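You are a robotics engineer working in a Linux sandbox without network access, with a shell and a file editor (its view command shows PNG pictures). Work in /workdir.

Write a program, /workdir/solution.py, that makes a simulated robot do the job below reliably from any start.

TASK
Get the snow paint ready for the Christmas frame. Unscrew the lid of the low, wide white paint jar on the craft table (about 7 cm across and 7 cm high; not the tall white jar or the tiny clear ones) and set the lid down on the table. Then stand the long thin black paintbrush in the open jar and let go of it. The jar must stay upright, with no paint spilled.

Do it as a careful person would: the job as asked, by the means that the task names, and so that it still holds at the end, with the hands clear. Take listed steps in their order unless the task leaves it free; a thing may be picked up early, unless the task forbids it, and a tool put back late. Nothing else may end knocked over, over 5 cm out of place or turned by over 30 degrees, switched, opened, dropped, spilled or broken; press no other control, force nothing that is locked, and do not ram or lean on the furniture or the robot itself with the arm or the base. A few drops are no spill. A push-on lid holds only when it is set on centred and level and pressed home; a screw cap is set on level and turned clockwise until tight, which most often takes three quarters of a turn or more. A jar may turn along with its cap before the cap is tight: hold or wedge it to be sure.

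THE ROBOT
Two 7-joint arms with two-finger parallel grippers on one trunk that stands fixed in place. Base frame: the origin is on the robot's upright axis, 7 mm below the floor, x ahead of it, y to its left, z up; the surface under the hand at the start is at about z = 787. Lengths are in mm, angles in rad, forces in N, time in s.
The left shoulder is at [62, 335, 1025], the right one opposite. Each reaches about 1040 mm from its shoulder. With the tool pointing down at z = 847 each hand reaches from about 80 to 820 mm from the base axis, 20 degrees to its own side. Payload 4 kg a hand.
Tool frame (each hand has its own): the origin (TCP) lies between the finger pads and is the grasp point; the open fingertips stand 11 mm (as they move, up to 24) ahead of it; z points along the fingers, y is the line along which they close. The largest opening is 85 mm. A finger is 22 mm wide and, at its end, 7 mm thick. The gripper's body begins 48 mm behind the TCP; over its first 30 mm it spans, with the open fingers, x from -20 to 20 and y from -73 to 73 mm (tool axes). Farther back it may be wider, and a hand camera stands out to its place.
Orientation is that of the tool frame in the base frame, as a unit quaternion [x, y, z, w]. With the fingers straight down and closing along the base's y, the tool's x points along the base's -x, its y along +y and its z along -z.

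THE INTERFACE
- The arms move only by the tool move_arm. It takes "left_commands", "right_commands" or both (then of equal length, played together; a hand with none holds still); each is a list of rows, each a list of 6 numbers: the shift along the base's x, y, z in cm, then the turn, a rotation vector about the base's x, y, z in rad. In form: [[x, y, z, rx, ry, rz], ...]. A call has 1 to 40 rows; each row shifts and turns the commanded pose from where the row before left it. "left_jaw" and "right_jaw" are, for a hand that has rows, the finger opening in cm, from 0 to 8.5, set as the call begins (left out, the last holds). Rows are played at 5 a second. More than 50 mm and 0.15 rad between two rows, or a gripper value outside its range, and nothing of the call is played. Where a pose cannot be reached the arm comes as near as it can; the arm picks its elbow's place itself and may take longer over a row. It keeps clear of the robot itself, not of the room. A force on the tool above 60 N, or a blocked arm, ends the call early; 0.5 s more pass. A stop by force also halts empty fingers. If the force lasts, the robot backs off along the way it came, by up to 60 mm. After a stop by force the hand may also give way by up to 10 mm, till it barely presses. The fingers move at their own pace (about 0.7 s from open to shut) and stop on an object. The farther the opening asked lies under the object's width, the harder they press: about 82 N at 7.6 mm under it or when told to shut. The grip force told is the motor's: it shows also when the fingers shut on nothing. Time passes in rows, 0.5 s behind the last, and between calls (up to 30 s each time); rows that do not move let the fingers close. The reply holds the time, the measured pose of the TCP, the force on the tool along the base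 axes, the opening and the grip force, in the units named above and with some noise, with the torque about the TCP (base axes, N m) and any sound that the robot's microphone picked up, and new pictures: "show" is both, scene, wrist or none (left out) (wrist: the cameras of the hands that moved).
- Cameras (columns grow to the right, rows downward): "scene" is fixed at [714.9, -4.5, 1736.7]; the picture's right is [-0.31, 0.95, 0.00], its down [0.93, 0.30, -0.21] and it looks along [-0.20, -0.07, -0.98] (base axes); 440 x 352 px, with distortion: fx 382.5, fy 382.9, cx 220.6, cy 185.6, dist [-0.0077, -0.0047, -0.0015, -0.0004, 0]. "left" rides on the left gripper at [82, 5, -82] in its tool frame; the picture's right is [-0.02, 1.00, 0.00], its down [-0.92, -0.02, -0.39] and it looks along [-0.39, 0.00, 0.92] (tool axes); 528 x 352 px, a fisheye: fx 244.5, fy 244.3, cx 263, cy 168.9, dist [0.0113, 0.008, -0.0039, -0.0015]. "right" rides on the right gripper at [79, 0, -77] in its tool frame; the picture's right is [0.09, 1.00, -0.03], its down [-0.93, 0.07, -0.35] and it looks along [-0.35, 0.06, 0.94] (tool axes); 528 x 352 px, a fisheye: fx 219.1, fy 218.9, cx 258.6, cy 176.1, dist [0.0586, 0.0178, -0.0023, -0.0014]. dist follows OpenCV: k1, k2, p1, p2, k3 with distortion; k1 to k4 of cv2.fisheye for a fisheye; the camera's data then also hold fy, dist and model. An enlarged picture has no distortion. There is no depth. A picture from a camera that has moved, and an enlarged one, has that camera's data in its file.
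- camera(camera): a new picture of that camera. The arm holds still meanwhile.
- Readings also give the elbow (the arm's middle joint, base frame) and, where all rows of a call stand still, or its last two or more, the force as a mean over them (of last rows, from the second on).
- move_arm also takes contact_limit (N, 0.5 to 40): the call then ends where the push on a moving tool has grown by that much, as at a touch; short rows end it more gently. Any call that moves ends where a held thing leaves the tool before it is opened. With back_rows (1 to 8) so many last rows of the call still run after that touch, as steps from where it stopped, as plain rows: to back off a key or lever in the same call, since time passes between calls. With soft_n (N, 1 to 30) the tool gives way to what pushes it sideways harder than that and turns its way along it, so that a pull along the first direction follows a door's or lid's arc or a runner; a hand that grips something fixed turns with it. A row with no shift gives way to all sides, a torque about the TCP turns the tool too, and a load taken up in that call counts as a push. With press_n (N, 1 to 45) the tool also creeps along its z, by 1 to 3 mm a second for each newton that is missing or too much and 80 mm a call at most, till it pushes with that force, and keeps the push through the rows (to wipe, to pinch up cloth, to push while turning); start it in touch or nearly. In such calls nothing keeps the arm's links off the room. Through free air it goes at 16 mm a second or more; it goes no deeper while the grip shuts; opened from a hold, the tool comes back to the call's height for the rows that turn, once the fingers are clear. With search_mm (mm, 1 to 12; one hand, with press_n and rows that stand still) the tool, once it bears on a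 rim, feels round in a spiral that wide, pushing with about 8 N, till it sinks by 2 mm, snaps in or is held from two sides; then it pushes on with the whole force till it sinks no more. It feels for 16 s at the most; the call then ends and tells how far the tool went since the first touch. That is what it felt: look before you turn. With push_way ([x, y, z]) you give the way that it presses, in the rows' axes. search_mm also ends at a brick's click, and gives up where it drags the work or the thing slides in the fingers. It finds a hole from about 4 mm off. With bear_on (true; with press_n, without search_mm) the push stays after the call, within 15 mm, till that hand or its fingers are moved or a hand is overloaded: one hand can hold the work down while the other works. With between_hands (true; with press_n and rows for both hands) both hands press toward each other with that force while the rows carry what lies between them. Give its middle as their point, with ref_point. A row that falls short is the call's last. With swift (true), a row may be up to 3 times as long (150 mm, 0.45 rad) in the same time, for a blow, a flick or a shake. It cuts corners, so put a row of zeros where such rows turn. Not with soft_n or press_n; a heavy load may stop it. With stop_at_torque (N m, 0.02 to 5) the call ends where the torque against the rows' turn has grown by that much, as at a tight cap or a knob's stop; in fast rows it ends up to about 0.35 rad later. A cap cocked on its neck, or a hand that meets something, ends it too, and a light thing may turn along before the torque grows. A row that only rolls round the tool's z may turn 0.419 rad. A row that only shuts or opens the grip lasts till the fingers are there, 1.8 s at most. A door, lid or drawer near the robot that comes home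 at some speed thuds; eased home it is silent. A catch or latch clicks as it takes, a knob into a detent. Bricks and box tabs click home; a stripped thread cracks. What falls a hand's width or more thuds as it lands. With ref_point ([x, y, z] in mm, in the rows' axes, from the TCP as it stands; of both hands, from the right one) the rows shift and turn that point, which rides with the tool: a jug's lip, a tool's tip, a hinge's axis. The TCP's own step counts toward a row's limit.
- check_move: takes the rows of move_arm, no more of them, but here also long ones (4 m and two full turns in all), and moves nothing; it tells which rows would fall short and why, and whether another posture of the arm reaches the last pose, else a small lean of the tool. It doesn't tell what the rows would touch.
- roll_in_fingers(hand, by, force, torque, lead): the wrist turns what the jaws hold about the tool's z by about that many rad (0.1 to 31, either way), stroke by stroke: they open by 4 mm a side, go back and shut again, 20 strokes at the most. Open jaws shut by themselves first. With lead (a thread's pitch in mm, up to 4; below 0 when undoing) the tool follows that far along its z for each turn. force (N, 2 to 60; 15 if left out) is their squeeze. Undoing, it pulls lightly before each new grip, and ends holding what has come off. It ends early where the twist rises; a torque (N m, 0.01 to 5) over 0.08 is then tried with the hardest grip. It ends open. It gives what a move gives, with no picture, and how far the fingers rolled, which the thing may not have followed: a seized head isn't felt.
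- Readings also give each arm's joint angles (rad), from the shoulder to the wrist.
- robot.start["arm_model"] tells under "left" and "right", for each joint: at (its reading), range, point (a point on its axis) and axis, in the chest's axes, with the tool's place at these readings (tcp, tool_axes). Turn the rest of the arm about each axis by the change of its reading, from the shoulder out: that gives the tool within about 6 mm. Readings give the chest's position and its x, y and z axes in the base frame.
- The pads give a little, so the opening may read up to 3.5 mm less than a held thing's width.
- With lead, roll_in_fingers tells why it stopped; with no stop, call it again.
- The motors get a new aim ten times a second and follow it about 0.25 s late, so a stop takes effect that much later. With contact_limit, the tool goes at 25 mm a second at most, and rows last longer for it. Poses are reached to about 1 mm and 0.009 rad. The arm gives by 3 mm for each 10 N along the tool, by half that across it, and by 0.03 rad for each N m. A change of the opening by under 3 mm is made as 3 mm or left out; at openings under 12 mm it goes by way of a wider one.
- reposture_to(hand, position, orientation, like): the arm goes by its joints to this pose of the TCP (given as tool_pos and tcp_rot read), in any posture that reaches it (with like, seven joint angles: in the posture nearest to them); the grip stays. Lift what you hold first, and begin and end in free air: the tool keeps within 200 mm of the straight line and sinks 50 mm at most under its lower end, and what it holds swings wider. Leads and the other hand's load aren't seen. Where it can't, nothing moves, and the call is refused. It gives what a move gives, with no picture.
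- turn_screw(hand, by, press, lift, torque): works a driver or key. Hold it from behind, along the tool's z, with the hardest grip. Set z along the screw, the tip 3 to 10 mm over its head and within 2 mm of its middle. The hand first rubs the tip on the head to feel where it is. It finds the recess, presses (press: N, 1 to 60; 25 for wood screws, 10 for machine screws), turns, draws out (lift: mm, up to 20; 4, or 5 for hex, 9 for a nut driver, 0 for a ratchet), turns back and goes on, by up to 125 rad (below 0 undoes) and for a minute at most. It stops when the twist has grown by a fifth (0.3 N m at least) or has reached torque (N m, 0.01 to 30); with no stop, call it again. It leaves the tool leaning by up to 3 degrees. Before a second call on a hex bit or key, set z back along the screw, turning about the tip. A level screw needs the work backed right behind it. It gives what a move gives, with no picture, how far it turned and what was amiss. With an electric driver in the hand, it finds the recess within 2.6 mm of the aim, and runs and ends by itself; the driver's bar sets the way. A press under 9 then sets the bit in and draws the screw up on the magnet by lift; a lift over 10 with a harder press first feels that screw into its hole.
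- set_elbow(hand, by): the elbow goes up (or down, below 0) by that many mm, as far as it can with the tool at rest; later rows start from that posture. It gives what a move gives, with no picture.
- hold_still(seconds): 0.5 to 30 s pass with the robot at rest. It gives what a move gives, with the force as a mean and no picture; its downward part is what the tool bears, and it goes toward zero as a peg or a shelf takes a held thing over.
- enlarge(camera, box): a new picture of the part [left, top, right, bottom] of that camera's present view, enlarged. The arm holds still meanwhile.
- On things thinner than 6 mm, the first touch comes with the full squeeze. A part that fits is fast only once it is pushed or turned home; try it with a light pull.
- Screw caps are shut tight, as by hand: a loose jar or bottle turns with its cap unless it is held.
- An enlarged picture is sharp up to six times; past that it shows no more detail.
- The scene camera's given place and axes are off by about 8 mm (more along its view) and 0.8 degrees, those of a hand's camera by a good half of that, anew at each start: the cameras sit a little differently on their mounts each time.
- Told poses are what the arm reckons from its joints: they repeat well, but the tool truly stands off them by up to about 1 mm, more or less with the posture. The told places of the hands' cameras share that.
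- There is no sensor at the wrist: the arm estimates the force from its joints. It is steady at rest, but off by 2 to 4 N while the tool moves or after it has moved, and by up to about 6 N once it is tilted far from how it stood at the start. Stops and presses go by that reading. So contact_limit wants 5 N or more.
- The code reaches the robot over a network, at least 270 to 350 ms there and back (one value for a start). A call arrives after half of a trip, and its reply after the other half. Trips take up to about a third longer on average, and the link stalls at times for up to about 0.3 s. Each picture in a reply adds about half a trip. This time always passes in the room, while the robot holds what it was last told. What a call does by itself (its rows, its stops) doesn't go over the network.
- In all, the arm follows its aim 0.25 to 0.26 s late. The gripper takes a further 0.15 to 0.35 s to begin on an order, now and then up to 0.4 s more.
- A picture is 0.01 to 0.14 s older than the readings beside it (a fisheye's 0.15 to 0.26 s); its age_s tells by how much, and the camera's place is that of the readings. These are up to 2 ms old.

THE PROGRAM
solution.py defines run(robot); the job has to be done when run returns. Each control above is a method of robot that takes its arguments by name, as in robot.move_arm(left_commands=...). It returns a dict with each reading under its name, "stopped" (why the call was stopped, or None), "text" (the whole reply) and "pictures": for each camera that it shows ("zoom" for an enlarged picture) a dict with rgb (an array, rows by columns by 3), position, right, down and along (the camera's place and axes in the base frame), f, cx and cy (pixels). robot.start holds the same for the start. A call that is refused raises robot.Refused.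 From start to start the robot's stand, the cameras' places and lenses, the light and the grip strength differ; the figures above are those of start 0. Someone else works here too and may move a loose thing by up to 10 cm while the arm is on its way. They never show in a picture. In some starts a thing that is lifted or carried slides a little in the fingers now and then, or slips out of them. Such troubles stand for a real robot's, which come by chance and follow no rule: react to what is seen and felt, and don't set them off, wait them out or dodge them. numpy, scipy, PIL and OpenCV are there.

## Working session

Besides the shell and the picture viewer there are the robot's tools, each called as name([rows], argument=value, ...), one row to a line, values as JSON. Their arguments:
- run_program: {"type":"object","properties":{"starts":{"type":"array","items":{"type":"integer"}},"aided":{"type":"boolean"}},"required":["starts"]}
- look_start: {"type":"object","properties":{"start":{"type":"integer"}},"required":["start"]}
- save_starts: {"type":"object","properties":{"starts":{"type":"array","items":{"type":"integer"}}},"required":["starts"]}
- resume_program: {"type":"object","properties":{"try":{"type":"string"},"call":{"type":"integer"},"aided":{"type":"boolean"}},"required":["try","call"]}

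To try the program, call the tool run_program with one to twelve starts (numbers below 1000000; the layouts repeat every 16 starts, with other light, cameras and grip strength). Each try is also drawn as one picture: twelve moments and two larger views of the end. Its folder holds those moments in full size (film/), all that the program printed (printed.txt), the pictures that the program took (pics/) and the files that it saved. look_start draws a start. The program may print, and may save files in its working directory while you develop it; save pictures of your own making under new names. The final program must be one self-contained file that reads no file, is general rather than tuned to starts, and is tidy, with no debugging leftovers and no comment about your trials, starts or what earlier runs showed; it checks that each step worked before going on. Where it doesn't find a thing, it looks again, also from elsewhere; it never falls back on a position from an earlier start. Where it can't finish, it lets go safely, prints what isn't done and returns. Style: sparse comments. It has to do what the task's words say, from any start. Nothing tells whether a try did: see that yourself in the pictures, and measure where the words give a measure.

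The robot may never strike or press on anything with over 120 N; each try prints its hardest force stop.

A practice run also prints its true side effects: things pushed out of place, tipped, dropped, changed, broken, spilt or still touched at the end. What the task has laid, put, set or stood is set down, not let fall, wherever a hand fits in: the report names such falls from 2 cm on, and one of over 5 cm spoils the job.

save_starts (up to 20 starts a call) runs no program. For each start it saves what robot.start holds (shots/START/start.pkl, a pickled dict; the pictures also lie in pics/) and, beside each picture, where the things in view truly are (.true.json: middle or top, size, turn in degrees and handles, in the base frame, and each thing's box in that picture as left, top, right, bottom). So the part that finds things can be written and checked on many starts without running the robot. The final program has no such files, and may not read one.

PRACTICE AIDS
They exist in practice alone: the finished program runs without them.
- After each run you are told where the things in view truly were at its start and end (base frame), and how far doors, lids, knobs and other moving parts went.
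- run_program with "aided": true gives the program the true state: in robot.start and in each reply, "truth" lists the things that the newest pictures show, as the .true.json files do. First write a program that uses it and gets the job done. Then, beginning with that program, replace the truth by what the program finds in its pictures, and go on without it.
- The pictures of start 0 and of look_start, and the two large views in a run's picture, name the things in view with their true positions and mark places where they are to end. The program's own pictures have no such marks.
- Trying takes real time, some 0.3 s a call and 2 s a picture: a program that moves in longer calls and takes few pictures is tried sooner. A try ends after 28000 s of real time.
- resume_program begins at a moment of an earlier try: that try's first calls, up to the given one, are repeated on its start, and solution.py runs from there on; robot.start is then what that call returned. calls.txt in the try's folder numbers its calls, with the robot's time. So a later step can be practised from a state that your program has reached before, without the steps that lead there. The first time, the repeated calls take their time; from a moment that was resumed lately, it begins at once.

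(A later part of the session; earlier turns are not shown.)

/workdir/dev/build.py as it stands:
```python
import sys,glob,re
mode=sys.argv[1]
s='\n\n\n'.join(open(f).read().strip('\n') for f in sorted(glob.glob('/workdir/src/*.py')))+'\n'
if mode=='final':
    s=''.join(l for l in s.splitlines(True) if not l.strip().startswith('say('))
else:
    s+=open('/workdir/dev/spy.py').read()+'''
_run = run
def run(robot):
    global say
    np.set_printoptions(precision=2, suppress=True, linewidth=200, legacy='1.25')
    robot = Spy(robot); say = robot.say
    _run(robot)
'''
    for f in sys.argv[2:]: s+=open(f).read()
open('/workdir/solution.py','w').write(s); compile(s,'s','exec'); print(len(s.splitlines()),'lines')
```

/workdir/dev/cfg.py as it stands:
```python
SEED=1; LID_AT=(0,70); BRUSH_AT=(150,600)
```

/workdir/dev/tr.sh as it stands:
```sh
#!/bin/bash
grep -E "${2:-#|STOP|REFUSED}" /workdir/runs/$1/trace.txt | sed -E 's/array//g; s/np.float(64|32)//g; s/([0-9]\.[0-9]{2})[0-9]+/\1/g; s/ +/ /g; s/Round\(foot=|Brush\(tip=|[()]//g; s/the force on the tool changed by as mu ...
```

run_program(starts=[33,34,35,36,37,38,39,40,41,42,43,44])

```text
start 33: the program ran to its end; ended at 192 s after 98 calls; force stops 0; side effects: none; picture: runs/030_start33/film.png
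truly, at the start (base frame, mm): snow paint jar middle [565.0, -51.0, 799.0], turned -100.0 degrees; fine paintbrush middle [749.0, 135.0, 774.0], turned 25.0 degrees; snow paint jar lid middle [565.0, -51.0, 829.0], turned -100.0 degrees; soft dusting brush middle [587.0, -210.0, 776.0], turned -79.0 degrees; clear wrapper middle [685.0, 154.0, 776.0], its own corners [[651.0, 157.0, 771.0], [660.0, 133.0, 771.0], [718.0, 158.0, 771.0], [713.0, 173.0, 771.0]], 72% lying open; flat paintbrush middle [650.0, -226.0, 775.0], turned -88.0 degrees
truly, at the end (base frame, mm): snow paint jar middle [564.0, -51.0, 799.0], turned -100.0 degrees; fine paintbrush middle [533.0, -45.0, 842.0], turned -14.0 degrees; fox card middle [599.0, 470.0, 771.0], turned -4.0 degrees; clear wrapper middle [685.0, 154.0, 776.0], its own corners [[651.0, 157.0, 771.0], [660.0, 133.0, 771.0], [718.0, 158.0, 771.0], [713.0, 173.0, 771.0]], 72% lying open; frosted paper sprig middle [690.0, 484.0, 771.0], turned 48.0 degrees; paper deer cutout middle [714.0, 466.0, 771.0], turned 26.0 degrees; Christmas frame middle [800.0, 309.0, 785.0], turned -84.0 degrees; paper leaf middle [744.0, 485.0, 771.0], turned -127.0 degrees; paper hat cutout middle [659.0, 560.0, 771.0], turned 104.0 degrees; soft dusting brush middle [587.0, -210.0, 776.0], turned -79.0 degrees; paper leaf middle [738.0, 512.0, 771.0], turned -33.0 degrees; paper baubles cutout middle [711.0, 541.0, 772.0], turned -128.0 degrees; snow paint jar lid middle [465.0, -119.0, 778.0], turned -59.0 degrees; paper leaf sprig middle [774.0, 479.0, 771.0], turned -66.0 degrees; plywood sledge shape middle [694.0, 575.0, 773.0], turned 72.0 degrees; paper snowball cutout middle [729.0, 554.0, 771.0], turned 14.0 degrees
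Done: the lid lies on the table and the brush stands in the jar.

start 34: the program ran to its end; ended at 169 s after 98 calls; force stops 0; side effects: none; picture: runs/030_start34/film.png
truly, at the start (base frame, mm): snow paint jar middle [545.0, -193.0, 803.0], turned -97.0 degrees; fine paintbrush middle [755.0, -8.0, 778.0], turned 17.0 degrees; snow paint jar lid middle [545.0, -193.0, 833.0], turned -97.0 degrees; clear wrapper middle [693.0, 20.0, 780.0], its own corners [[660.0, 27.0, 775.0], [665.0, 2.0, 775.0], [726.0, 19.0, 775.0], [723.0, 34.0, 775.0]], 72% lying open; soft dusting brush middle [543.0, -357.0, 780.0], turned -73.0 degrees; paste spatula middle [774.0, -67.0, 782.0], turned -152.0 degrees; flat paintbrush middle [630.0, -348.0, 779.0], turned -87.0 degrees; sponge middle [729.0, -427.0, 791.0]; Christmas frame middle [828.0, 158.0, 789.0], turned -92.0 degrees; fox card middle [681.0, 330.0, 775.0], turned 117.0 degrees; small sorting dish middle [754.0, -293.0, 787.0], turned -36.0 degrees
truly, at the end (base frame, mm): snow paint jar middle [544.0, -193.0, 803.0], turned -97.0 degrees; fine paintbrush middle [515.0, -179.0, 846.0], turned -27.0 degrees; fox card middle [681.0, 330.0, 775.0], turned 117.0 degrees; snow paint jar lid middle [440.0, -224.0, 783.0], turned -56.0 degrees; clear wrapper middle [693.0, 20.0, 780.0], its own corners [[660.0, 27.0, 775.0], [665.0, 2.0, 775.0], [726.0, 19.0, 775.0], [723.0, 34.0, 775.0]], 72% lying open; soft dusting brush middle [543.0, -357.0, 780.0], turned -73.0 degrees; frosted paper sprig middle [742.0, 346.0, 775.0], turned 40.0 degrees; paper deer cutout middle [763.0, 325.0, 776.0], turned 18.0 degrees; flat paintbrush middle [630.0, -348.0, 779.0], turned -87.0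 degrees; Christmas frame middle [828.0, 158.0, 789.0], turned -92.0 degrees; paper hat cutout middle [721.0, 425.0, 776.0], turned 96.0 degrees; paste spatula middle [774.0, -67.0, 782.0], turned -152.0 degrees; paper baubles cutout middle [770.0, 400.0, 776.0], turned -136.0 degrees; paper leaf sprig middle [825.0, 329.0, 775.0], turned -74.0 degrees; plywood sledge shape middle [758.0, 436.0, 777.0], turned 64.0 degrees; paper poinsettia middle [761.0, 439.0, 775.0], turned 57.0 degrees
Done: the lid lies on the table and the brush stands in the jar.

start 35: the program ran to its end; ended at 185 s after 98 calls; force stops 0; side effects: none; picture: runs/030_start35/film.png
truly, at the start (base frame, mm): snow paint jar middle [601.0, -104.0, 813.0], turned -113.0 degrees; fine paintbrush middle [795.0, 68.0, 788.0], turned 17.0 degrees; snow paint jar lid middle [601.0, -104.0, 843.0], turned -113.0 degrees; soft dusting brush middle [592.0, -293.0, 790.0], turned -49.0 degrees; clear wrapper middle [734.0, 95.0, 790.0], its own corners [[700.0, 102.0, 785.0], [706.0, 77.0, 785.0], [767.0, 95.0, 785.0], [764.0, 110.0, 785.0]], 72% lying open; flat paintbrush middle [679.0, -264.0, 789.0], turned -81.0 degrees; paste spatula middle [815.0, 9.0, 792.0], turned -152.0 degrees; small sorting dish middle [764.0, -190.0, 798.0], turned -111.0 degrees
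truly, at the end (base frame, mm): snow paint jar middle [600.0, -105.0, 813.0], turned -113.0 degrees; fine paintbrush middle [569.0, -94.0, 856.0], turned -20.0 degrees; fox card middle [699.0, 423.0, 785.0], turned -41.0 degrees; clear wrapper middle [734.0, 95.0, 790.0], its own corners [[700.0, 102.0, 785.0], [706.0, 77.0, 785.0], [767.0, 95.0, 785.0], [764.0, 110.0, 785.0]], 72% lying open; frosted paper sprig middle [782.0, 421.0, 785.0], turned 40.0 degrees; snow paint jar lid middle [497.0, -155.0, 793.0], turned -72.0 degrees; paper deer cutout middle [803.0, 400.0, 786.0], turned 18.0 degrees; soft dusting brush middle [592.0, -293.0, 790.0], turned -49.0 degrees; Christmas frame middle [868.0, 233.0, 799.0], turned -92.0 degrees; paper leaf middle [835.0, 415.0, 785.0], turned -134.0 degrees; paper leaf sprig middle [865.0, 405.0, 785.0], turned -74.0 degrees; flat paintbrush middle [679.0, -264.0, 789.0], turned -81.0 degrees; paste spatula middle [815.0, 9.0, 792.0], turned -152.0 degrees; snow flake jar lid middle [885.0, 416.0, 791.0], turned -153.0 degrees; fox card middle [910.0, 418.0, 786.0], turned 65.0 degrees; word tag middle [930.0, 373.0, 785.0], turned 176.0 degrees
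Done: the lid lies on the table and the brush stands in the jar.

start 36: the program ran to its end; ended at 177 s after 98 calls; force stops 0; side effects: none; picture: runs/030_start36/film.png
truly, at the start (base frame, mm): snow paint jar middle [613.0, -130.0, 817.0], turned -94.0 degrees; fine paintbrush middle [803.0, 41.0, 792.0], turned 22.0 degrees; snow paint jar lid middle [613.0, -130.0, 847.0], turned -94.0 degrees; soft dusting brush middle [622.0, -334.0, 794.0], turned -51.0 degrees; flat paintbrush middle [667.0, -277.0, 793.0], turned -54.0 degrees; clear wrapper middle [740.0, 63.0, 794.0], its own corners [[706.0, 68.0, 789.0], [713.0, 43.0, 789.0], [773.0, 66.0, 789.0], [769.0, 80.0, 789.0]], 72% lying open
truly, at the end (base frame, mm): snow paint jar middle [613.0, -131.0, 817.0], turned -95.0 degrees; fine paintbrush middle [582.0, -121.0, 860.0], turned -23.0 degrees; fox card middle [718.0, 353.0, 789.0], turned -100.0 degrees; clear wrapper middle [740.0, 63.0, 794.0], its own corners [[706.0, 68.0, 789.0], [713.0, 43.0, 789.0], [773.0, 66.0, 789.0], [769.0, 80.0, 789.0]], 72% lying open; paper deer cutout middle [784.0, 373.0, 790.0], turned 23.0 degrees; snow paint jar lid middle [503.0, -176.0, 797.0], turned -53.0 degrees; Christmas frame middle [862.0, 212.0, 803.0], turned -87.0 degrees; soft dusting brush middle [622.0, -334.0, 794.0], turned -51.0 degrees; flat paintbrush middle [667.0, -277.0, 793.0], turned -54.0 degrees; paste spatula middle [828.0, -16.0, 796.0], turned -147.0 degrees; black star charm middle [1014.0, 241.0, 791.0], turned 97.0 degrees; sponge middle [813.0, -395.0, 805.0]; small sorting dish middle [810.0, -199.0, 802.0], turned -98.0 degrees
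Done: the lid lies on the table and the brush stands in the jar.

start 37: the program ran to its end; ended at 190 s after 98 calls; force stops 0; side effects: none; picture: runs/030_start37/film.png
truly, at the start (base frame, mm): snow paint jar middle [577.0, -66.0, 806.0], turned -89.0 degrees; fine paintbrush middle [774.0, 149.0, 781.0], turned 24.0 degrees; snow paint jar lid middle [577.0, -66.0, 836.0], turned -89.0 degrees; soft dusting brush middle [616.0, -233.0, 783.0], turned -75.0 degrees; flat paintbrush middle [683.0, -212.0, 782.0], turned -88.0 degrees; clear wrapper middle [710.0, 169.0, 783.0], its own corners [[676.0, 172.0, 778.0], [684.0, 148.0, 778.0], [742.0, 172.0, 778.0], [738.0, 187.0, 778.0]], 72% lying open; paste spatula middle [800.0, 92.0, 785.0], turned -146.0 degrees
truly, at the end (base frame, mm): snow paint jar middle [578.0, -66.0, 806.0], turned -89.0 degrees; fine paintbrush middle [546.0, -59.0, 849.0], turned -17.0 degrees; clear wrapper middle [710.0, 169.0, 783.0], its own corners [[676.0, 172.0, 778.0], [684.0, 148.0, 778.0], [742.0, 172.0, 778.0], [738.0, 187.0, 778.0]], 72% lying open; fox card middle [680.0, 496.0, 778.0], turned 172.0 degrees; frosted paper sprig middle [721.0, 498.0, 778.0], turned 46.0 degrees; paper deer cutout middle [745.0, 480.0, 779.0], turned 24.0 degrees; Christmas frame middle [828.0, 321.0, 792.0], turned -85.0 degrees; snow paint jar lid middle [472.0, -123.0, 786.0], turned -42.0 degrees; soft dusting brush middle [616.0, -233.0, 783.0], turned -75.0 degrees; paper hat cutout middle [692.0, 575.0, 779.0], turned 102.0 degrees; paste spatula middle [800.0, 92.0, 785.0], turned -146.0 degrees; paper baubles cutout middle [743.0, 555.0, 779.0], turned -130.0 degrees; paper leaf sprig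 middle [805.0, 492.0, 778.0], turned -67.0 degrees; plywood sledge shape middle [727.0, 590.0, 780.0], turned 71.0 degrees; flat paintbrush middle [683.0, -212.0, 782.0], turned -88.0 degrees; snow flake jar lid middle [824.0, 505.0, 784.0], turned -147.0 degrees
Done: the lid lies on the table and the brush stands in the jar.

start 38: the program ran to its end; ended at 192 s after 101 calls; force stops 0; side effects: none; picture: runs/030_start38/film.png
truly, at the start (base frame, mm): snow paint jar middle [582.0, -87.0, 808.0], turned -102.0 degrees; fine paintbrush middle [750.0, 157.0, 783.0], turned 29.0 degrees; snow paint jar lid middle [582.0, -87.0, 838.0], turned -102.0 degrees; clear wrapper middle [685.0, 172.0, 785.0], its own corners [[651.0, 172.0, 780.0], [661.0, 149.0, 780.0], [717.0, 178.0, 780.0], [711.0, 192.0, 780.0]], 72% lying open; flat paintbrush middle [694.0, -165.0, 784.0], turned -71.0 degrees; soft dusting brush middle [678.0, -261.0, 785.0], turned -71.0 degrees
truly, at the end (base frame, mm): snow paint jar middle [581.0, -88.0, 808.0], turned -103.0 degrees; fine paintbrush middle [551.0, -77.0, 851.0], turned -18.0 degrees; clear wrapper middle [685.0, 172.0, 785.0], its own corners [[651.0, 172.0, 780.0], [661.0, 149.0, 780.0], [717.0, 178.0, 780.0], [711.0, 192.0, 780.0]], 72% lying open; Christmas frame middle [789.0, 334.0, 794.0], turned -80.0 degrees; paper deer cutout middle [692.0, 485.0, 781.0], turned 29.0 degrees; frosted paper sprig middle [667.0, 501.0, 780.0], turned 51.0 degrees; fox card middle [612.0, 528.0, 780.0], turned -79.0 degrees; snow paint jar lid middle [561.0, -210.0, 788.0], turned -69.0 degrees; paste spatula middle [781.0, 104.0, 787.0], turned -141.0 degrees; soft dusting brush middle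 [678.0, -261.0, 785.0], turned -71.0 degrees; flat paintbrush middle [694.0, -165.0, 784.0], turned -71.0 degrees; holly leaf middle [923.0, 160.0, 782.0], turned -84.0 degrees; small sorting dish middle [778.0, -42.0, 793.0], turned -131.0 degrees; snow flake jar middle [954.0, 307.0, 800.0], turned -84.0 degrees; small pine cone middle [938.0, 128.0, 789.0], turned -84.0 degrees; craft glue tube middle [925.0, 95.0, 789.0], turned 101.0 degrees
Done: the lid lies on the table and the brush stands in the jar.

start 39: the program ran to its end; ended at 183 s after 98 calls; force stops 0; side effects: none; picture: runs/030_start39/film.png
truly, at the start (base frame, mm): snow paint jar middle [574.0, -53.0, 815.0], turned -81.0 degrees; fine paintbrush middle [762.0, 177.0, 790.0], turned 25.0 degrees; snow paint jar lid middle [574.0, -53.0, 845.0], turned -81.0 degrees; soft dusting brush middle [644.0, -252.0, 792.0], turned -89.0 degrees; flat paintbrush middle [675.0, -146.0, 792.0], turned -74.0 degrees; clear wrapper middle [698.0, 196.0, 792.0], its own corners [[664.0, 199.0, 787.0], [672.0, 175.0, 787.0], [730.0, 200.0, 787.0], [726.0, 215.0, 788.0]], 72% lying open
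truly, at the end (base frame, mm): snow paint jar middle [574.0, -53.0, 815.0], turned -82.0 degrees; fine paintbrush middle [543.0, -46.0, 859.0], turned -14.0 degrees; clear wrapper middle [698.0, 196.0, 792.0], its own corners [[664.0, 199.0, 787.0], [672.0, 175.0, 787.0], [730.0, 200.0, 787.0], [726.0, 215.0, 788.0]], 72% lying open; paper deer cutout middle [725.0, 508.0, 788.0], turned 26.0 degrees; Christmas frame middle [812.0, 351.0, 801.0], turned -84.0 degrees; frosted paper sprig middle [702.0, 525.0, 787.0], turned 48.0 degrees; snow paint jar lid middle [466.0, -109.0, 795.0], turned -41.0 degrees; paste spatula middle [790.0, 122.0, 794.0], turned -144.0 degrees; soft dusting brush middle [644.0, -252.0, 792.0], turned -89.0 degrees; flat paintbrush middle [675.0, -146.0, 792.0], turned -74.0 degrees; sponge middle [785.0, -273.0, 803.0]; small sorting dish middle [762.0, -24.0, 800.0], turned -129.0 degrees; holly leaf middle [934.0, 168.0, 789.0], turned -88.0 degrees; black star charm middle [962.0, 388.0, 789.0], turned 100.0 degrees; snow flake jar middle [975.0, 313.0, 807.0], turned -88.0 degrees; blank tag middle [944.0, 480.0, 788.0], turned 60.0 degrees
Done: the lid lies on the table and the brush stands in the jar.

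start 40: the program ran to its end; ended at 180 s after 98 calls; force stops 0; side effects: none; picture: runs/030_start40/film.png
truly, at the start (base frame, mm): snow paint jar middle [640.0, -113.0, 814.0], turned -80.0 degrees; fine paintbrush middle [824.0, 65.0, 788.0], turned 22.0 degrees; snow paint jar lid middle [640.0, -113.0, 843.0], turned -80.0 degrees; soft dusting brush middle [650.0, -295.0, 791.0], turned -101.0 degrees
truly, at the end (base frame, mm): snow paint jar middle [639.0, -114.0, 814.0], turned -79.0 degrees; fine paintbrush middle [608.0, -97.0, 857.0], turned -28.0 degrees; fox card middle [728.0, 418.0, 786.0], turned -56.0 degrees; clear wrapper middle [761.0, 87.0, 790.0], its own corners [[727.0, 92.0, 785.0], [734.0, 67.0, 785.0], [794.0, 90.0, 785.0], [790.0, 104.0, 786.0]], 72% lying open; frosted paper sprig middle [783.0, 416.0, 785.0], turned 45.0 degrees; paper deer cutout middle [805.0, 397.0, 786.0], turned 23.0 degrees; snow paint jar lid middle [548.0, -188.0, 793.0], turned -37.0 degrees; Christmas frame middle [884.0, 236.0, 800.0], turned -87.0 degrees; paper hat cutout middle [756.0, 493.0, 786.0], turned 101.0 degrees; paper baubles cutout middle [806.0, 472.0, 787.0], turned -131.0 degrees; paper leaf sprig middle [867.0, 407.0, 786.0], turned -69.0 degrees; soft dusting brush middle [650.0, -295.0, 791.0], turned -101.0 degrees; plywood sledge shape middle [791.0, 507.0, 788.0], turned 69.0 degrees; paper poinsettia middle [794.0, 510.0, 785.0], turned 62.0 degrees; snow flake jar lid middle [885.0, 419.0, 792.0], turned -149.0 degrees; small paper poinsettia middle [836.0, 485.0, 786.0], turned 87.0 degrees
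Done: the lid lies on the table and the brush stands in the jar.

start 41: the program ran to its end; ended at 183 s after 98 calls; force stops 0; side effects: none; picture: runs/030_start41/film.png
truly, at the start (base frame, mm): snow paint jar middle [640.0, -107.0, 800.0], turned -77.0 degrees; fine paintbrush middle [793.0, 138.0, 775.0], turned 29.0 degrees; snow paint jar lid middle [640.0, -107.0, 830.0], turned -77.0 degrees; soft dusting brush middle [715.0, -279.0, 777.0], turned -77.0 degrees; flat paintbrush middle [752.0, -227.0, 776.0], turned -75.0 degrees; clear wrapper middle [727.0, 153.0, 777.0], its own corners [[693.0, 153.0, 772.0], [703.0, 130.0, 772.0], [759.0, 159.0, 772.0], [754.0, 173.0, 772.0]], 72% lying open
truly, at the end (base frame, mm): snow paint jar middle [641.0, -108.0, 800.0], turned -78.0 degrees; fine paintbrush middle [609.0, -92.0, 843.0], turned -26.0 degrees; clear wrapper middle [727.0, 153.0, 777.0], its own corners [[693.0, 153.0, 772.0], [703.0, 130.0, 772.0], [759.0, 159.0, 772.0], [754.0, 173.0, 772.0]], 72% lying open; fox card middle [643.0, 421.0, 772.0], turned -78.0 degrees; Christmas frame middle [832.0, 315.0, 786.0], turned -80.0 degrees; paper deer cutout middle [735.0, 466.0, 772.0], turned 29.0 degrees; frosted paper sprig middle [711.0, 482.0, 772.0], turned 51.0 degrees; paste spatula middle [823.0, 84.0, 779.0], turned -141.0 degrees; paper leaf middle [764.0, 487.0, 772.0], turned -123.0 degrees; snow paint jar lid middle [533.0, -155.0, 779.0], turned -37.0 degrees; paper leaf sprig middle [795.0, 483.0, 772.0], turned -63.0 degrees; paper leaf middle [757.0, 513.0, 772.0], turned -30.0 degrees; paper hat cutout middle [675.0, 556.0, 772.0], turned 107.0 degrees; paper baubles cutout middle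 [727.0, 541.0, 773.0], turned -125.0 degrees; snow flake jar lid middle [812.0, 497.0, 778.0], turned -142.0 degrees; paper snowball cutout middle [745.0, 554.0, 772.0], turned 17.0 degrees
Done: the lid lies on the table and the brush stands in the jar.

start 42: the program ran to its end; ended at 193 s after 98 calls; force stops 0; side effects: none; picture: runs/030_start42/film.png
truly, at the start (base frame, mm): snow paint jar middle [660.0, -124.0, 799.0], turned -94.0 degrees; fine paintbrush middle [852.0, 82.0, 773.0], turned 18.0 degrees; snow paint jar lid middle [660.0, -124.0, 829.0], turned -94.0 degrees; soft dusting brush middle [676.0, -313.0, 776.0], turned -71.0 degrees
truly, at the end (base frame, mm): snow paint jar middle [662.0, -126.0, 799.0], turned -95.0 degrees; fine paintbrush middle [628.0, -115.0, 842.0], turned -18.0 degrees; clear wrapper middle [790.0, 108.0, 776.0], its own corners [[756.0, 115.0, 770.0], [762.0, 90.0, 770.0], [823.0, 108.0, 770.0], [820.0, 123.0, 771.0]], 72% lying open; snow paint jar lid middle [551.0, -165.0, 778.0], turned -55.0 degrees; paper deer cutout middle [855.0, 414.0, 771.0], turned 19.0 degrees; frosted paper sprig middle [834.0, 435.0, 770.0], turned 41.0 degrees; Christmas frame middle [922.0, 248.0, 785.0], turned -91.0 degrees; fox card middle [802.0, 475.0, 771.0], turned -24.0 degrees; paste spatula middle [872.0, 23.0, 777.0], turned -151.0 degrees; paper hat cutout middle [812.0, 514.0, 771.0], turned 97.0 degrees; soft dusting brush middle [676.0, -313.0, 776.0], turned -71.0 degrees; paper leaf sprig middle [917.0, 420.0, 771.0], turned -73.0 degrees; paper baubles cutout middle [861.0, 489.0, 772.0], turned -135.0 degrees; plywood sledge shape middle [848.0, 525.0, 773.0], turned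 65.0 degrees; snow flake jar lid middle [937.0, 431.0, 777.0], turned -153.0 degrees; paper poinsettia middle [851.0, 528.0, 770.0], turned 58.0 degrees
Done: the lid lies on the table and the brush stands in the jar.

start 43: the program ran to its end; ended at 187 s after 99 calls; force stops 0; side effects: none; picture: runs/030_start43/film.png
truly, at the start (base frame, mm): snow paint jar middle [585.0, -64.0, 809.0], turned -90.0 degrees; fine paintbrush middle [752.0, 160.0, 784.0], turned 26.0 degrees; snow paint jar lid middle [585.0, -64.0, 839.0], turned -90.0 degrees; clear wrapper middle [688.0, 178.0, 786.0], its own corners [[654.0, 181.0, 781.0], [662.0, 157.0, 781.0], [720.0, 183.0, 781.0], [715.0, 197.0, 781.0]], 72% lying open; soft dusting brush middle [611.0, -225.0, 786.0], turned -55.0 degrees; flat paintbrush middle [665.0, -216.0, 785.0], turned -58.0 degrees; paste spatula middle [780.0, 105.0, 788.0], turned -144.0 degrees; fox card middle [633.0, 476.0, 782.0], turned -69.0 degrees; Christmas frame middle [800.0, 335.0, 795.0], turned -83.0 degrees; small sorting dish middle [750.0, -98.0, 794.0], turned -125.0 degrees; paper deer cutout middle [712.0, 491.0, 782.0], turned 26.0 degrees; frosted paper sprig middle [688.0, 508.0, 781.0], turned 48.0 degrees
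truly, at the end (base frame, mm): snow paint jar middle [585.0, -65.0, 809.0], turned -89.0 degrees; fine paintbrush middle [550.0, -57.0, 853.0], turned -12.0 degrees; clear wrapper middle [688.0, 178.0, 786.0], its own corners [[654.0, 181.0, 781.0], [662.0, 157.0, 781.0], [720.0, 183.0, 781.0], [715.0, 197.0, 781.0]], 72% lying open; fox card middle [633.0, 476.0, 782.0], turned -69.0 degrees; Christmas frame middle [800.0, 335.0, 795.0], turned -83.0 degrees; paper deer cutout middle [712.0, 491.0, 782.0], turned 26.0 degrees; frosted paper sprig middle [688.0, 508.0, 781.0], turned 48.0 degrees; paste spatula middle [780.0, 105.0, 788.0], turned -144.0 degrees; snow paint jar lid middle [485.0, -122.0, 789.0], turned -47.0 degrees; soft dusting brush middle [611.0, -225.0, 786.0], turned -55.0 degrees; flat paintbrush middle [665.0, -216.0, 785.0], turned -58.0 degrees; holly leaf middle [925.0, 153.0, 783.0], turned -87.0 degrees; black star charm middle [950.0, 373.0, 783.0], turned 101.0 degrees; snow flake jar middle [963.0, 299.0, 801.0], turned -87.0 degrees; blank tag middle [931.0, 465.0, 781.0], turned 61.0 degrees; sponge middle [796.0, -308.0, 797.0]
Done: the lid lies on the table and the brush stands in the jar.

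start 44: the program ran to its end; ended at 179 s after 98 calls; force stops 0; side effects: none; picture: runs/030_start44/film.png
truly, at the start (base frame, mm): snow paint jar middle [613.0, -146.0, 800.0], turned -111.0 degrees; fine paintbrush middle [803.0, 17.0, 775.0], turned 18.0 degrees; snow paint jar lid middle [613.0, -146.0, 830.0], turned -111.0 degrees
truly, at the end (base frame, mm): snow paint jar middle [612.0, -146.0, 800.0], turned -111.0 degrees; fine paintbrush middle [582.0, -133.0, 844.0], turned -25.0 degrees; fox card middle [718.0, 381.0, 773.0], turned -7.0 degrees; clear wrapper middle [741.0, 43.0, 777.0], its own corners [[707.0, 50.0, 772.0], [713.0, 25.0, 772.0], [774.0, 43.0, 772.0], [771.0, 58.0, 772.0]], 72% lying open; paper leaf middle [791.0, 343.0, 772.0], turned 70.0 degrees; snow paint jar lid middle [545.0, -244.0, 780.0], turned -69.0 degrees; frosted paper sprig middle [785.0, 369.0, 772.0], turned 41.0 degrees; paper deer cutout middle [807.0, 349.0, 773.0], turned 19.0 degrees; Christmas frame middle [873.0, 183.0, 786.0], turned -91.0 degrees; paper hat cutout middle [764.0, 449.0, 773.0], turned 97.0 degrees; paper leaf middle [839.0, 365.0, 773.0], turned -134.0 degrees; paper leaf middle [836.0, 391.0, 773.0], turned -40.0 degrees; paper baubles cutout middle [813.0, 424.0, 773.0], turned -135.0 degrees; paper leaf sprig middle [868.0, 354.0, 772.0], turned -73.0 degrees; plywood sledge shape middle [800.0, 460.0, 774.0], turned 65.0 degrees; paper poinsettia middle [803.0, 463.0, 772.0], turned 58.0 degrees
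Done: the lid lies on the table and the brush stands in the jar.
```

View /workdir/runs/030_start42/film.png

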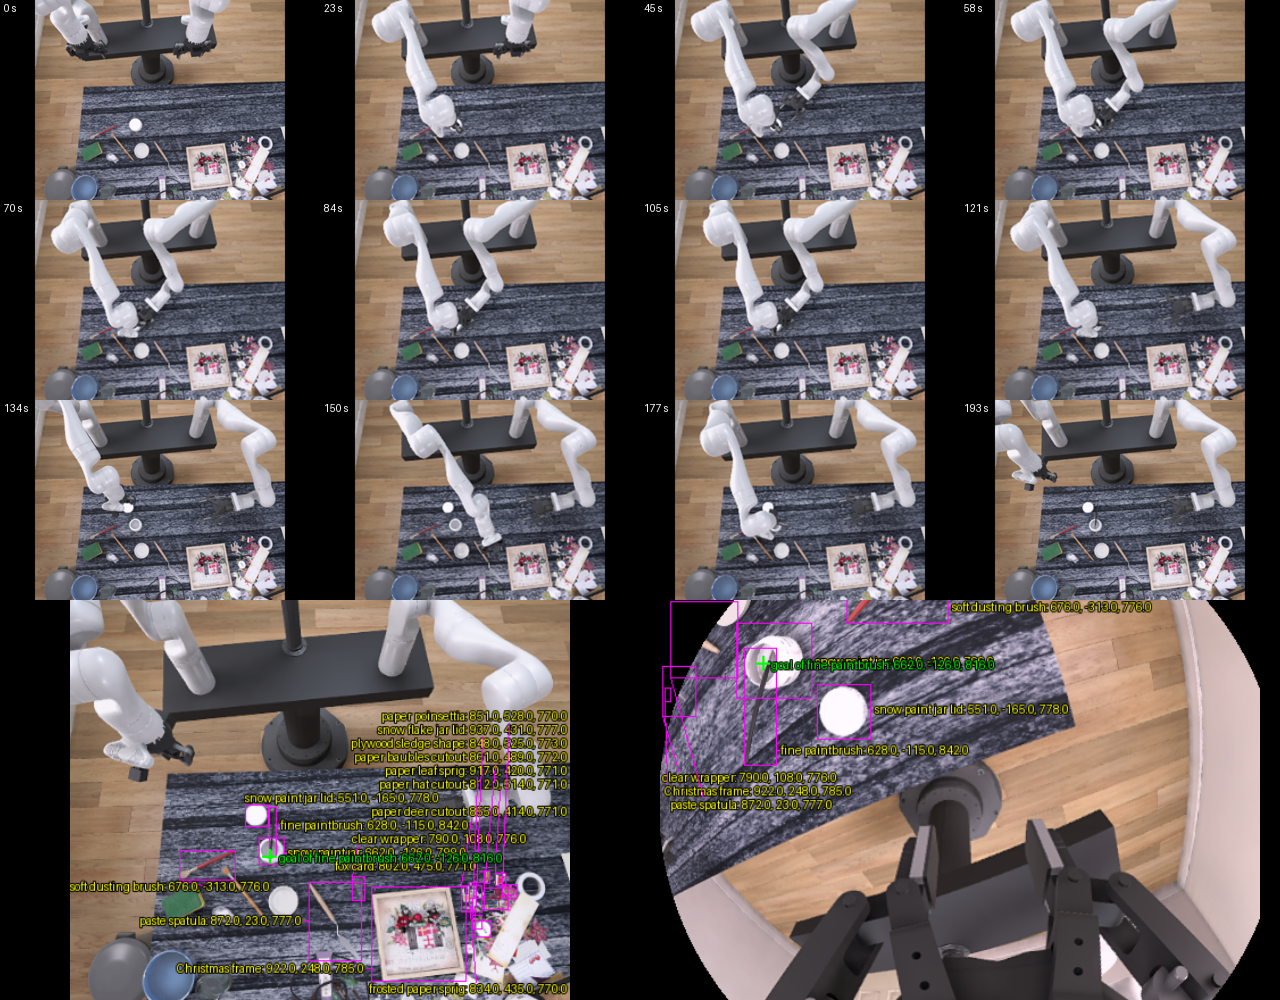

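```bash
cd /workdir && for s in 33 34 35 36 37 38 39 40 41 42 43 44; do echo -n "$s: "; dev/tr.sh 030_start$s '# (pull|parted|held|stands|still|over)' | sed -E 's/.*# (held|still|over).*score=([0-9.]+).*/\1 \2/; s/ # //' | tr '\n' ';' | sed 's/pull //g'; echo; done
```

```text
33: 0.20;-0.10;0.20;0.10;7.79;parted 0.47 0.29;over 0.41;over 0.28;held 0.37;still 0.80;stands 1.12;
34: -0.29;-0.09;-0.39;-0.09;7.39;parted 0.47 0.29;over 0.39;over 0.25;held 0.30;still 0.82;stands 1.31;
35: 0.10;-0.10;0.20;0.20;6.99;parted 0.52 0.28;over 0.44;over 0.30;held 0.39;still 0.86;stands 1.22;
36: -0.20;0.20;0.10;0.10;6.0;parted 0.50 0.28;over 0.35;over 0.27;held 0.22;still 0.88;stands 1.27;
37: 0.39;0.10;-0.10;0.10;6.0;parted 0.48 0.32;over 0.39;over 0.31;held 0.33;still 0.88;stands 1.35;
38: 0.20;0.09;0.30;-0.10;7.39;parted 0.46 0.27;over 0.41;over 0.32;held 0.26;still 0.72;stands 1.41;
39: 0.29;0.39;0.0;0.10;6.89;parted 0.48 0.28;over 0.33;over 0.20;held 0.33;still 0.79;stands 1.16;
40: -0.20;0.20;-0.19;-0.10;6.29;parted 0.50 0.24;over 0.38;over 0.24;held 0.31;still 0.74;stands 1.13;
41: 0.29;0.10;0.19;0.0;6.60;parted 0.48 0.24;over 0.29;over 0.24;held 0.24;still 0.76;stands 1.30;
42: 0.29;-0.10;-0.20;0.30;6.20;parted 0.51 0.30;over 0.40;over 0.27;held 0.13;still 0.89;stands 1.36;
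43: 0.39;0.0;0.10;0.10;6.59;parted 0.51 0.28;over 0.38;over 0.29;held 0.28;still 0.92;stands 1.08;
44: 0.19;0.39;-0.10;0.19;7.20;parted 0.47 0.27;over 0.37;over 0.31;held 0.24;still 0.73;stands 1.35;
```

```bash
cd /workdir && cat dev/creep.py dev/endure.py; ls dev runs | tr '\n' ' '; for f in runs/0*/solution.py; do echo "$(dirname $f | cut -d/ -f2 | cut -d_ -f1) $(grep -hE '^[A-Z_, ]*(LEAN|STANDING|DIP)[A-Z_, ]*=' $f | head -2 | tr '\n' ' ')"; done | uniq | cut -c1-200
```

```text
import re,sys,numpy as np
for run in sys.argv[1:]:
    L=open(f'/workdir/runs/{run}/trace.txt').read().splitlines(); rows=[]
    for a,b in zip(L,L[1:]):
        m=re.search(r't=([\d.]+) R \[([^]]*)\].* o([\d.]+) g([\d.]+)',a); n=re.search(r'fine paintbrush \[([^]]*)\] (\S+) (\S+) \[([^]]*)\]',b)
        if m and n and 3<float(m[3])<9:
            p=np.array(eval(m[2])); c=np.array(eval(n[1])); z=eval(n[4])
            if z[1]-z[0]>100: rows.append([float(m[1]),0.78*np.hypot(*(c-p)[:2])-0.63*(c-p)[2],0.63*np.hypot(*(c-p)[:2])+0.78*(c-p)[2],z[1]-z[0]])
    R=np.array(rows); k=max(len(R)//6,1)
    print(run); np.set_printoptions(precision=1,suppress=True)
    for i in range(0,len(R)-k+1,k): print('  ',R[i:i+k].mean(0))
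# development only: how a brush that is lost at the steep attitude behaves, by grip force
def _run(robot):
    job = Job(robot); job.find_jar(); job.lid = Round(np.zeros(3)); job.stand_by()
    job.eyes.measure_table([job.eyes.look("left"), job.eyes.look("right")], (16, 6)); job.track_jar(SHUT_JAR); job.watch_jar()
    hand = job.right; used = 0
    for k in range(6):
        try:
            brush = job.search_brush(); grasp, handier = job.choose_grasp(brush)
        except Trouble as t: print(t); return
        held = job.pick_brush(brush, grasp)
        if held and handier: print('shift', grasp, job.put_down(*handier, 40)); continue
        if held:
            t0 = hand.readings['time']; g = hand.readings['right_grasp_force']; o = hand.opening
            job.carry_brush(held)
            p, a = job.stand_pose(held, *HOVER); p = p + 90 * heading(job.stand_yaw() + np.pi / 2)
            n = 0
            while hand.holds and used + hand.readings['time'] - t0 < 300:
                n += 1; hand.go(p + (n % 2) * 25 * UP, a, 25 if n == 1 else 5)
            dt = hand.readings['time'] - t0; used += dt
            robot.hold_still(seconds=1); robot.camera(camera='scene')
            print(f'o{o} g{g} held {dt:.0f}s n{n}', 'kept' if hand.holds else 'LOST', hand.position.round(), robot._truth['fine paintbrush']['centre'])
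            if hand.holds: return
        hand.set_jaw(30); hand.rise_to(job.eyes.table + 170)
dev: base.py build.py cal.pkl cfg.py creep.py data.py e1.py e2.py e3.py e4.py e5.py e6.py e7.py endure.py inject.py lib.py mont.py q.sh snap.py spy.py t_brush.py t_cal.py t_feat.py t_find.py t_fp.py t_free.py t_held.py t_part.py t_prof.py t_round.py t_strip.py tr.sh  runs: 002_start0 003_start0 004_start0 005_start0 006_start0 007_start0 008_start0 009_start0 010_start0 011_start0 012_start0 013_start1 013_start10 013_start11 013_start12 013_start2 013_start3 013_start4 013_start5 013_start6 013_start7 013_start8 013_start9 014_start20 015_start21 015_start22 015_start23 015_start24 015_start25 015_start26 015_start27 015_start28 015_start29 015_start30 015_start31 015_start32 016_start23 017_start31 018_start29 019_start31 020_start31 021_start30 022_start1 022_start10 022_start12 022_start2 022_start3 022_start5 022_start7 022_start8 023_start1 023_start10 023_start12 023_start3 023_start5 023_start7 023_start8 024_start1 024_start3 024_start30 024_start5 024_start7 025_start1 025_start30 025_start7 026_start1 026_start11 026_start30 026_start4 026_start6 026_start9 027_start1 028_start1 028_start30 028_start4 028_start9 029_start1 029_start10 029_start30 030_start33 030_start34 030_start35 030_start36 030_start37 030_start38 030_start39 030_start40 030_start41 030_start42 030_start43 030_start44 002 
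003 
004 
005 
006 
007 
008 
009 LEAN = 15 
010 LEAN = 25 
011 LEAN = 39 
012 LEAN = 8 
013 
014 HOLD_TILT, WATCH_TILT, BRUSH_LEAN = np.radians([72, 80, 39]) 
015 HOLD_TILT, WATCH_TILT, BRUSH_LEAN = np.radians([72, 80, 39]) 
016 
017 
018 
019 
020 
021 
022 HOLD_TILT, WATCH_TILT, BRUSH_LEAN = np.radians([72, 80, 39]) 
023 HOLD_TILT, WATCH_TILT, BRUSH_LEAN = np.radians([72, 80, 39]) 
024 HOLD_TILT, WATCH_TILT, BRUSH_LEAN = np.radians([72, 80, 39]) 
025 HOLD_TILT, WATCH_TILT, BRUSH_LEAN = np.radians([72, 80, 39]) 
026 IN_MOUTH, STANDING = (2, 42, 39), (23, 4.5, 39) 
027 IN_MOUTH, STANDING = (2, 42, 39), (23, 4.5, 39) 
028 IN_MOUTH, STANDING = (2, 42, 39), (23, 4.5, 39) 
029 IN_MOUTH, STANDING = (2, 42, 39), (23, 4.5, 39) 
030 IN_MOUTH, STANDING = (2, 42, 39), (23, 4.5, 39) 
```

```bash
cd /workdir && for r in 009 010 011 012; do echo == $r; tail -n 9 runs/${r}_start0/printed.txt | cut -c1-230; done; sed -n '/^LEAN/,$p' runs/012_start0/solution.py | head -50
```

```text
== 009
    snow paint jar [583.0, -138.0, 816.0] -106.0 0 [787.0, 844.0]
expected [ 557.13283331 -152.09518832  877.73332437]
right t 228.2 [552.3, -154.7, 976.4] F [-1.3, -0.8, 1.4] M [0.1, -0.21, -0.15] open 13.9 0.2 q [0.384, 1.004, 0.031, 0.576, 0.047, 2.058, 0.152] stop None
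    fine paintbrush [549.0, -155.0, 861.0] 30.0 41 [800.0, 922.0]
right t 230.4 [552.3, -154.7, 976.4] F [-1.3, -0.8, 1.4] M [0.1, -0.23, -0.14] open 60.9 0.1 q [0.384, 1.004, 0.031, 0.576, 0.047, 2.058, 0.152] stop None
right t 231.8 [559.3, -151.8, 980.0] F [-0.2, 0.5, -1.7] M [-0.04, 0.12, -0.16] open 60.9 0.0 q [0.457, 0.998, 0.323, 0.572, -0.155, 2.047, 0.243] stop None
    fine paintbrush [549.0, -155.0, 861.0] 30.0 41 [800.0, 922.0]
    fine paintbrush [549.0, -155.0, 861.0] 30.0 41 [800.0, 922.0]
    fine paintbrush [549.0, -155.0, 861.0] 30.0 41 [800.0, 922.0]
== 010
    snow paint jar [583.0, -138.0, 816.0] -106.0 0 [787.0, 844.0]
expected [ 553.74769493 -153.94449784  872.36770083]
right t 226.8 [556.8, -152.5, 920.7] F [0.1, 0.5, 1.8] M [-0.03, 0.02, -0.15] open 13.9 0.2 q [0.176, 1.051, -0.639, 0.768, 0.501, 1.88, -0.112] stop None
    fine paintbrush [549.0, -153.0, 860.0] 27.0 51 [797.0, 924.0]
right t 229.2 [556.8, -152.5, 920.7] F [0.1, 0.5, 1.8] M [-0.05, 0.03, -0.14] open 60.9 0.1 q [0.176, 1.051, -0.639, 0.768, 0.501, 1.88, -0.112] stop None
right t 231.0 [586.3, -136.2, 943.8] F [0.1, -1.2, -0.6] M [0.09, 0.16, -0.4] open 60.9 0.0 q [0.332, 1.121, -0.257, 0.419, 0.262, 2.051, 0.072] stop None
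    fine paintbrush [549.0, -153.0, 860.0] 27.0 51 [797.0, 924.0]
    fine paintbrush [549.0, -153.0, 860.0] 27.0 51 [797.0, 924.0]
    fine paintbrush [549.0, -153.0, 860.0] 27.0 51 [797.0, 924.0]
== 011
    snow paint jar [583.0, -138.0, 816.0] -106.0 0 [787.0, 844.0]
expected [ 554.19203342 -153.70175462  860.74313653]
right t 226.8 [547.5, -157.7, 909.6] F [-0.1, 0.7, 0.7] M [-0.14, 0.02, -0.18] open 13.9 0.1 q [0.024, 0.848, -0.689, 1.206, 0.482, 1.445, -0.185] stop None
    fine paintbrush [554.0, -153.0, 859.0] 31.0 49 [789.0, 929.0]
right t 228.9 [547.6, -157.7, 909.6] F [-0.1, 0.6, 0.7] M [-0.12, 0.02, -0.19] open 60.9 0.0 q [0.024, 0.848, -0.689, 1.206, 0.482, 1.445, -0.185] stop None
right t 231.0 [581.7, -140.1, 951.8] F [1.0, -0.1, 0.7] M [-0.01, 0.14, -0.24] open 60.9 0.1 q [0.105, 0.895, -0.668, 0.935, 0.478, 1.635, -0.126] stop None
    fine paintbrush [554.0, -153.0, 859.0] 31.0 49 [789.0, 929.0]
    fine paintbrush [554.0, -153.0, 859.0] 31.0 49 [789.0, 929.0]
    fine paintbrush [554.0, -153.0, 859.0] 31.0 49 [789.0, 929.0]
== 012
    snow paint jar [584.0, -138.0, 816.0] -106.0 1 [787.0, 846.0]
expected [ 608.30061911 -146.6884659   878.92412619]
right t 231.4 [591.9, -141.9, 924.4] F [-0.1, 0.5, 0.7] M [0.09, 0.22, -0.04] open 13.9 0.2 q [0.072, 0.724, -0.894, 1.852, 1.527, 1.138, 1.059] stop None
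    fine paintbrush [620.0, -149.0, 861.0] 169.0 42 [801.0, 922.0]
right t 233.8 [591.9, -141.9, 924.3] F [-0.1, 0.5, 0.7] M [0.11, 0.22, -0.03] open 60.9 0.1 q [0.072, 0.724, -0.894, 1.852, 1.527, 1.14, 1.059] stop None
right t 235.8 [539.3, -122.9, 941.6] F [2.6, -0.4, 0.3] M [0.28, 0.4, -0.1] open 60.9 0.2 q [0.133, 0.656, -0.946, 1.925, 1.452, 1.204, 0.984] stop None
    fine paintbrush [620.0, -149.0, 861.0] 169.0 42 [801.0, 922.0]
    fine paintbrush [620.0, -149.0, 861.0] 169.0 42 [801.0, 922.0]
    fine paintbrush [620.0, -149.0, 861.0] 169.0 42 [801.0, 922.0]
LEAN = 8
def run(robot):
    d = Dev(robot)
    d.note(robot.hold_still(seconds=0.5))
    tz = 787.3
    J = np.array([583.3, -137.8, tz])
    tilt = np.radians(40)
    R0 = tool_axes(np.radians(17), tilt); p0 = np.array([745.4, 19.8, 814.1])
    tip = R0.T @ (np.array([786, 32, tz + 3.3]) + 90 * heading(np.radians(17)) - p0); ax = R0.T @ heading(np.radians(17))
    lean = np.radians(LEAN); yaw2 = 2.8
    R1 = tool_axes(yaw2, tilt - np.pi / 2 + lean); a = R1 @ ax
    rim = J + 57 * UP - (25 - 3.3 / np.cos(lean)) * heading(yaw2)
    T = rim + a * 54.5 / np.cos(lean)
    d.go('right', T - 90 * a - R1 @ tip + 10 * heading(yaw2), R1, step=20, turn=0.1)
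    d.go('right', T - 10 * a - R1 @ tip + 3 * heading(yaw2), R1, step=10)
    d.go('right', T - R1 @ tip, R1, step=2)
    d.pic('left', [170, 40, 370, 240]); d.tr('fine paintbrush', 'snow paint jar'); print('expected', T - 90 * a)
    d.jaw('right', 14); d.pic('left', [170, 40, 370, 240]); d.tr('fine paintbrush')
    d.jaw('right', 60)
    d.go('right', d.pose('right')[0] + 30 * R1[:, 0] - 50 * R1[:, 2], step=10)
    d.pic('left', [170, 40, 370, 240]); d.tr('fine paintbrush')
    for k in range(2):
        robot.hold_still(seconds=20)
        d.pic('left', [170, 40, 370, 240]); d.tr('fine paintbrush')
```

```bash
cd /workdir && echo 'SEED=2; LID_AT=(0,40); BRUSH_AT=(60,500)' > dev/cfg.py && python3 dev/build.py dev dev/cfg.py dev/inject.py
```

```text
1006 lines
```

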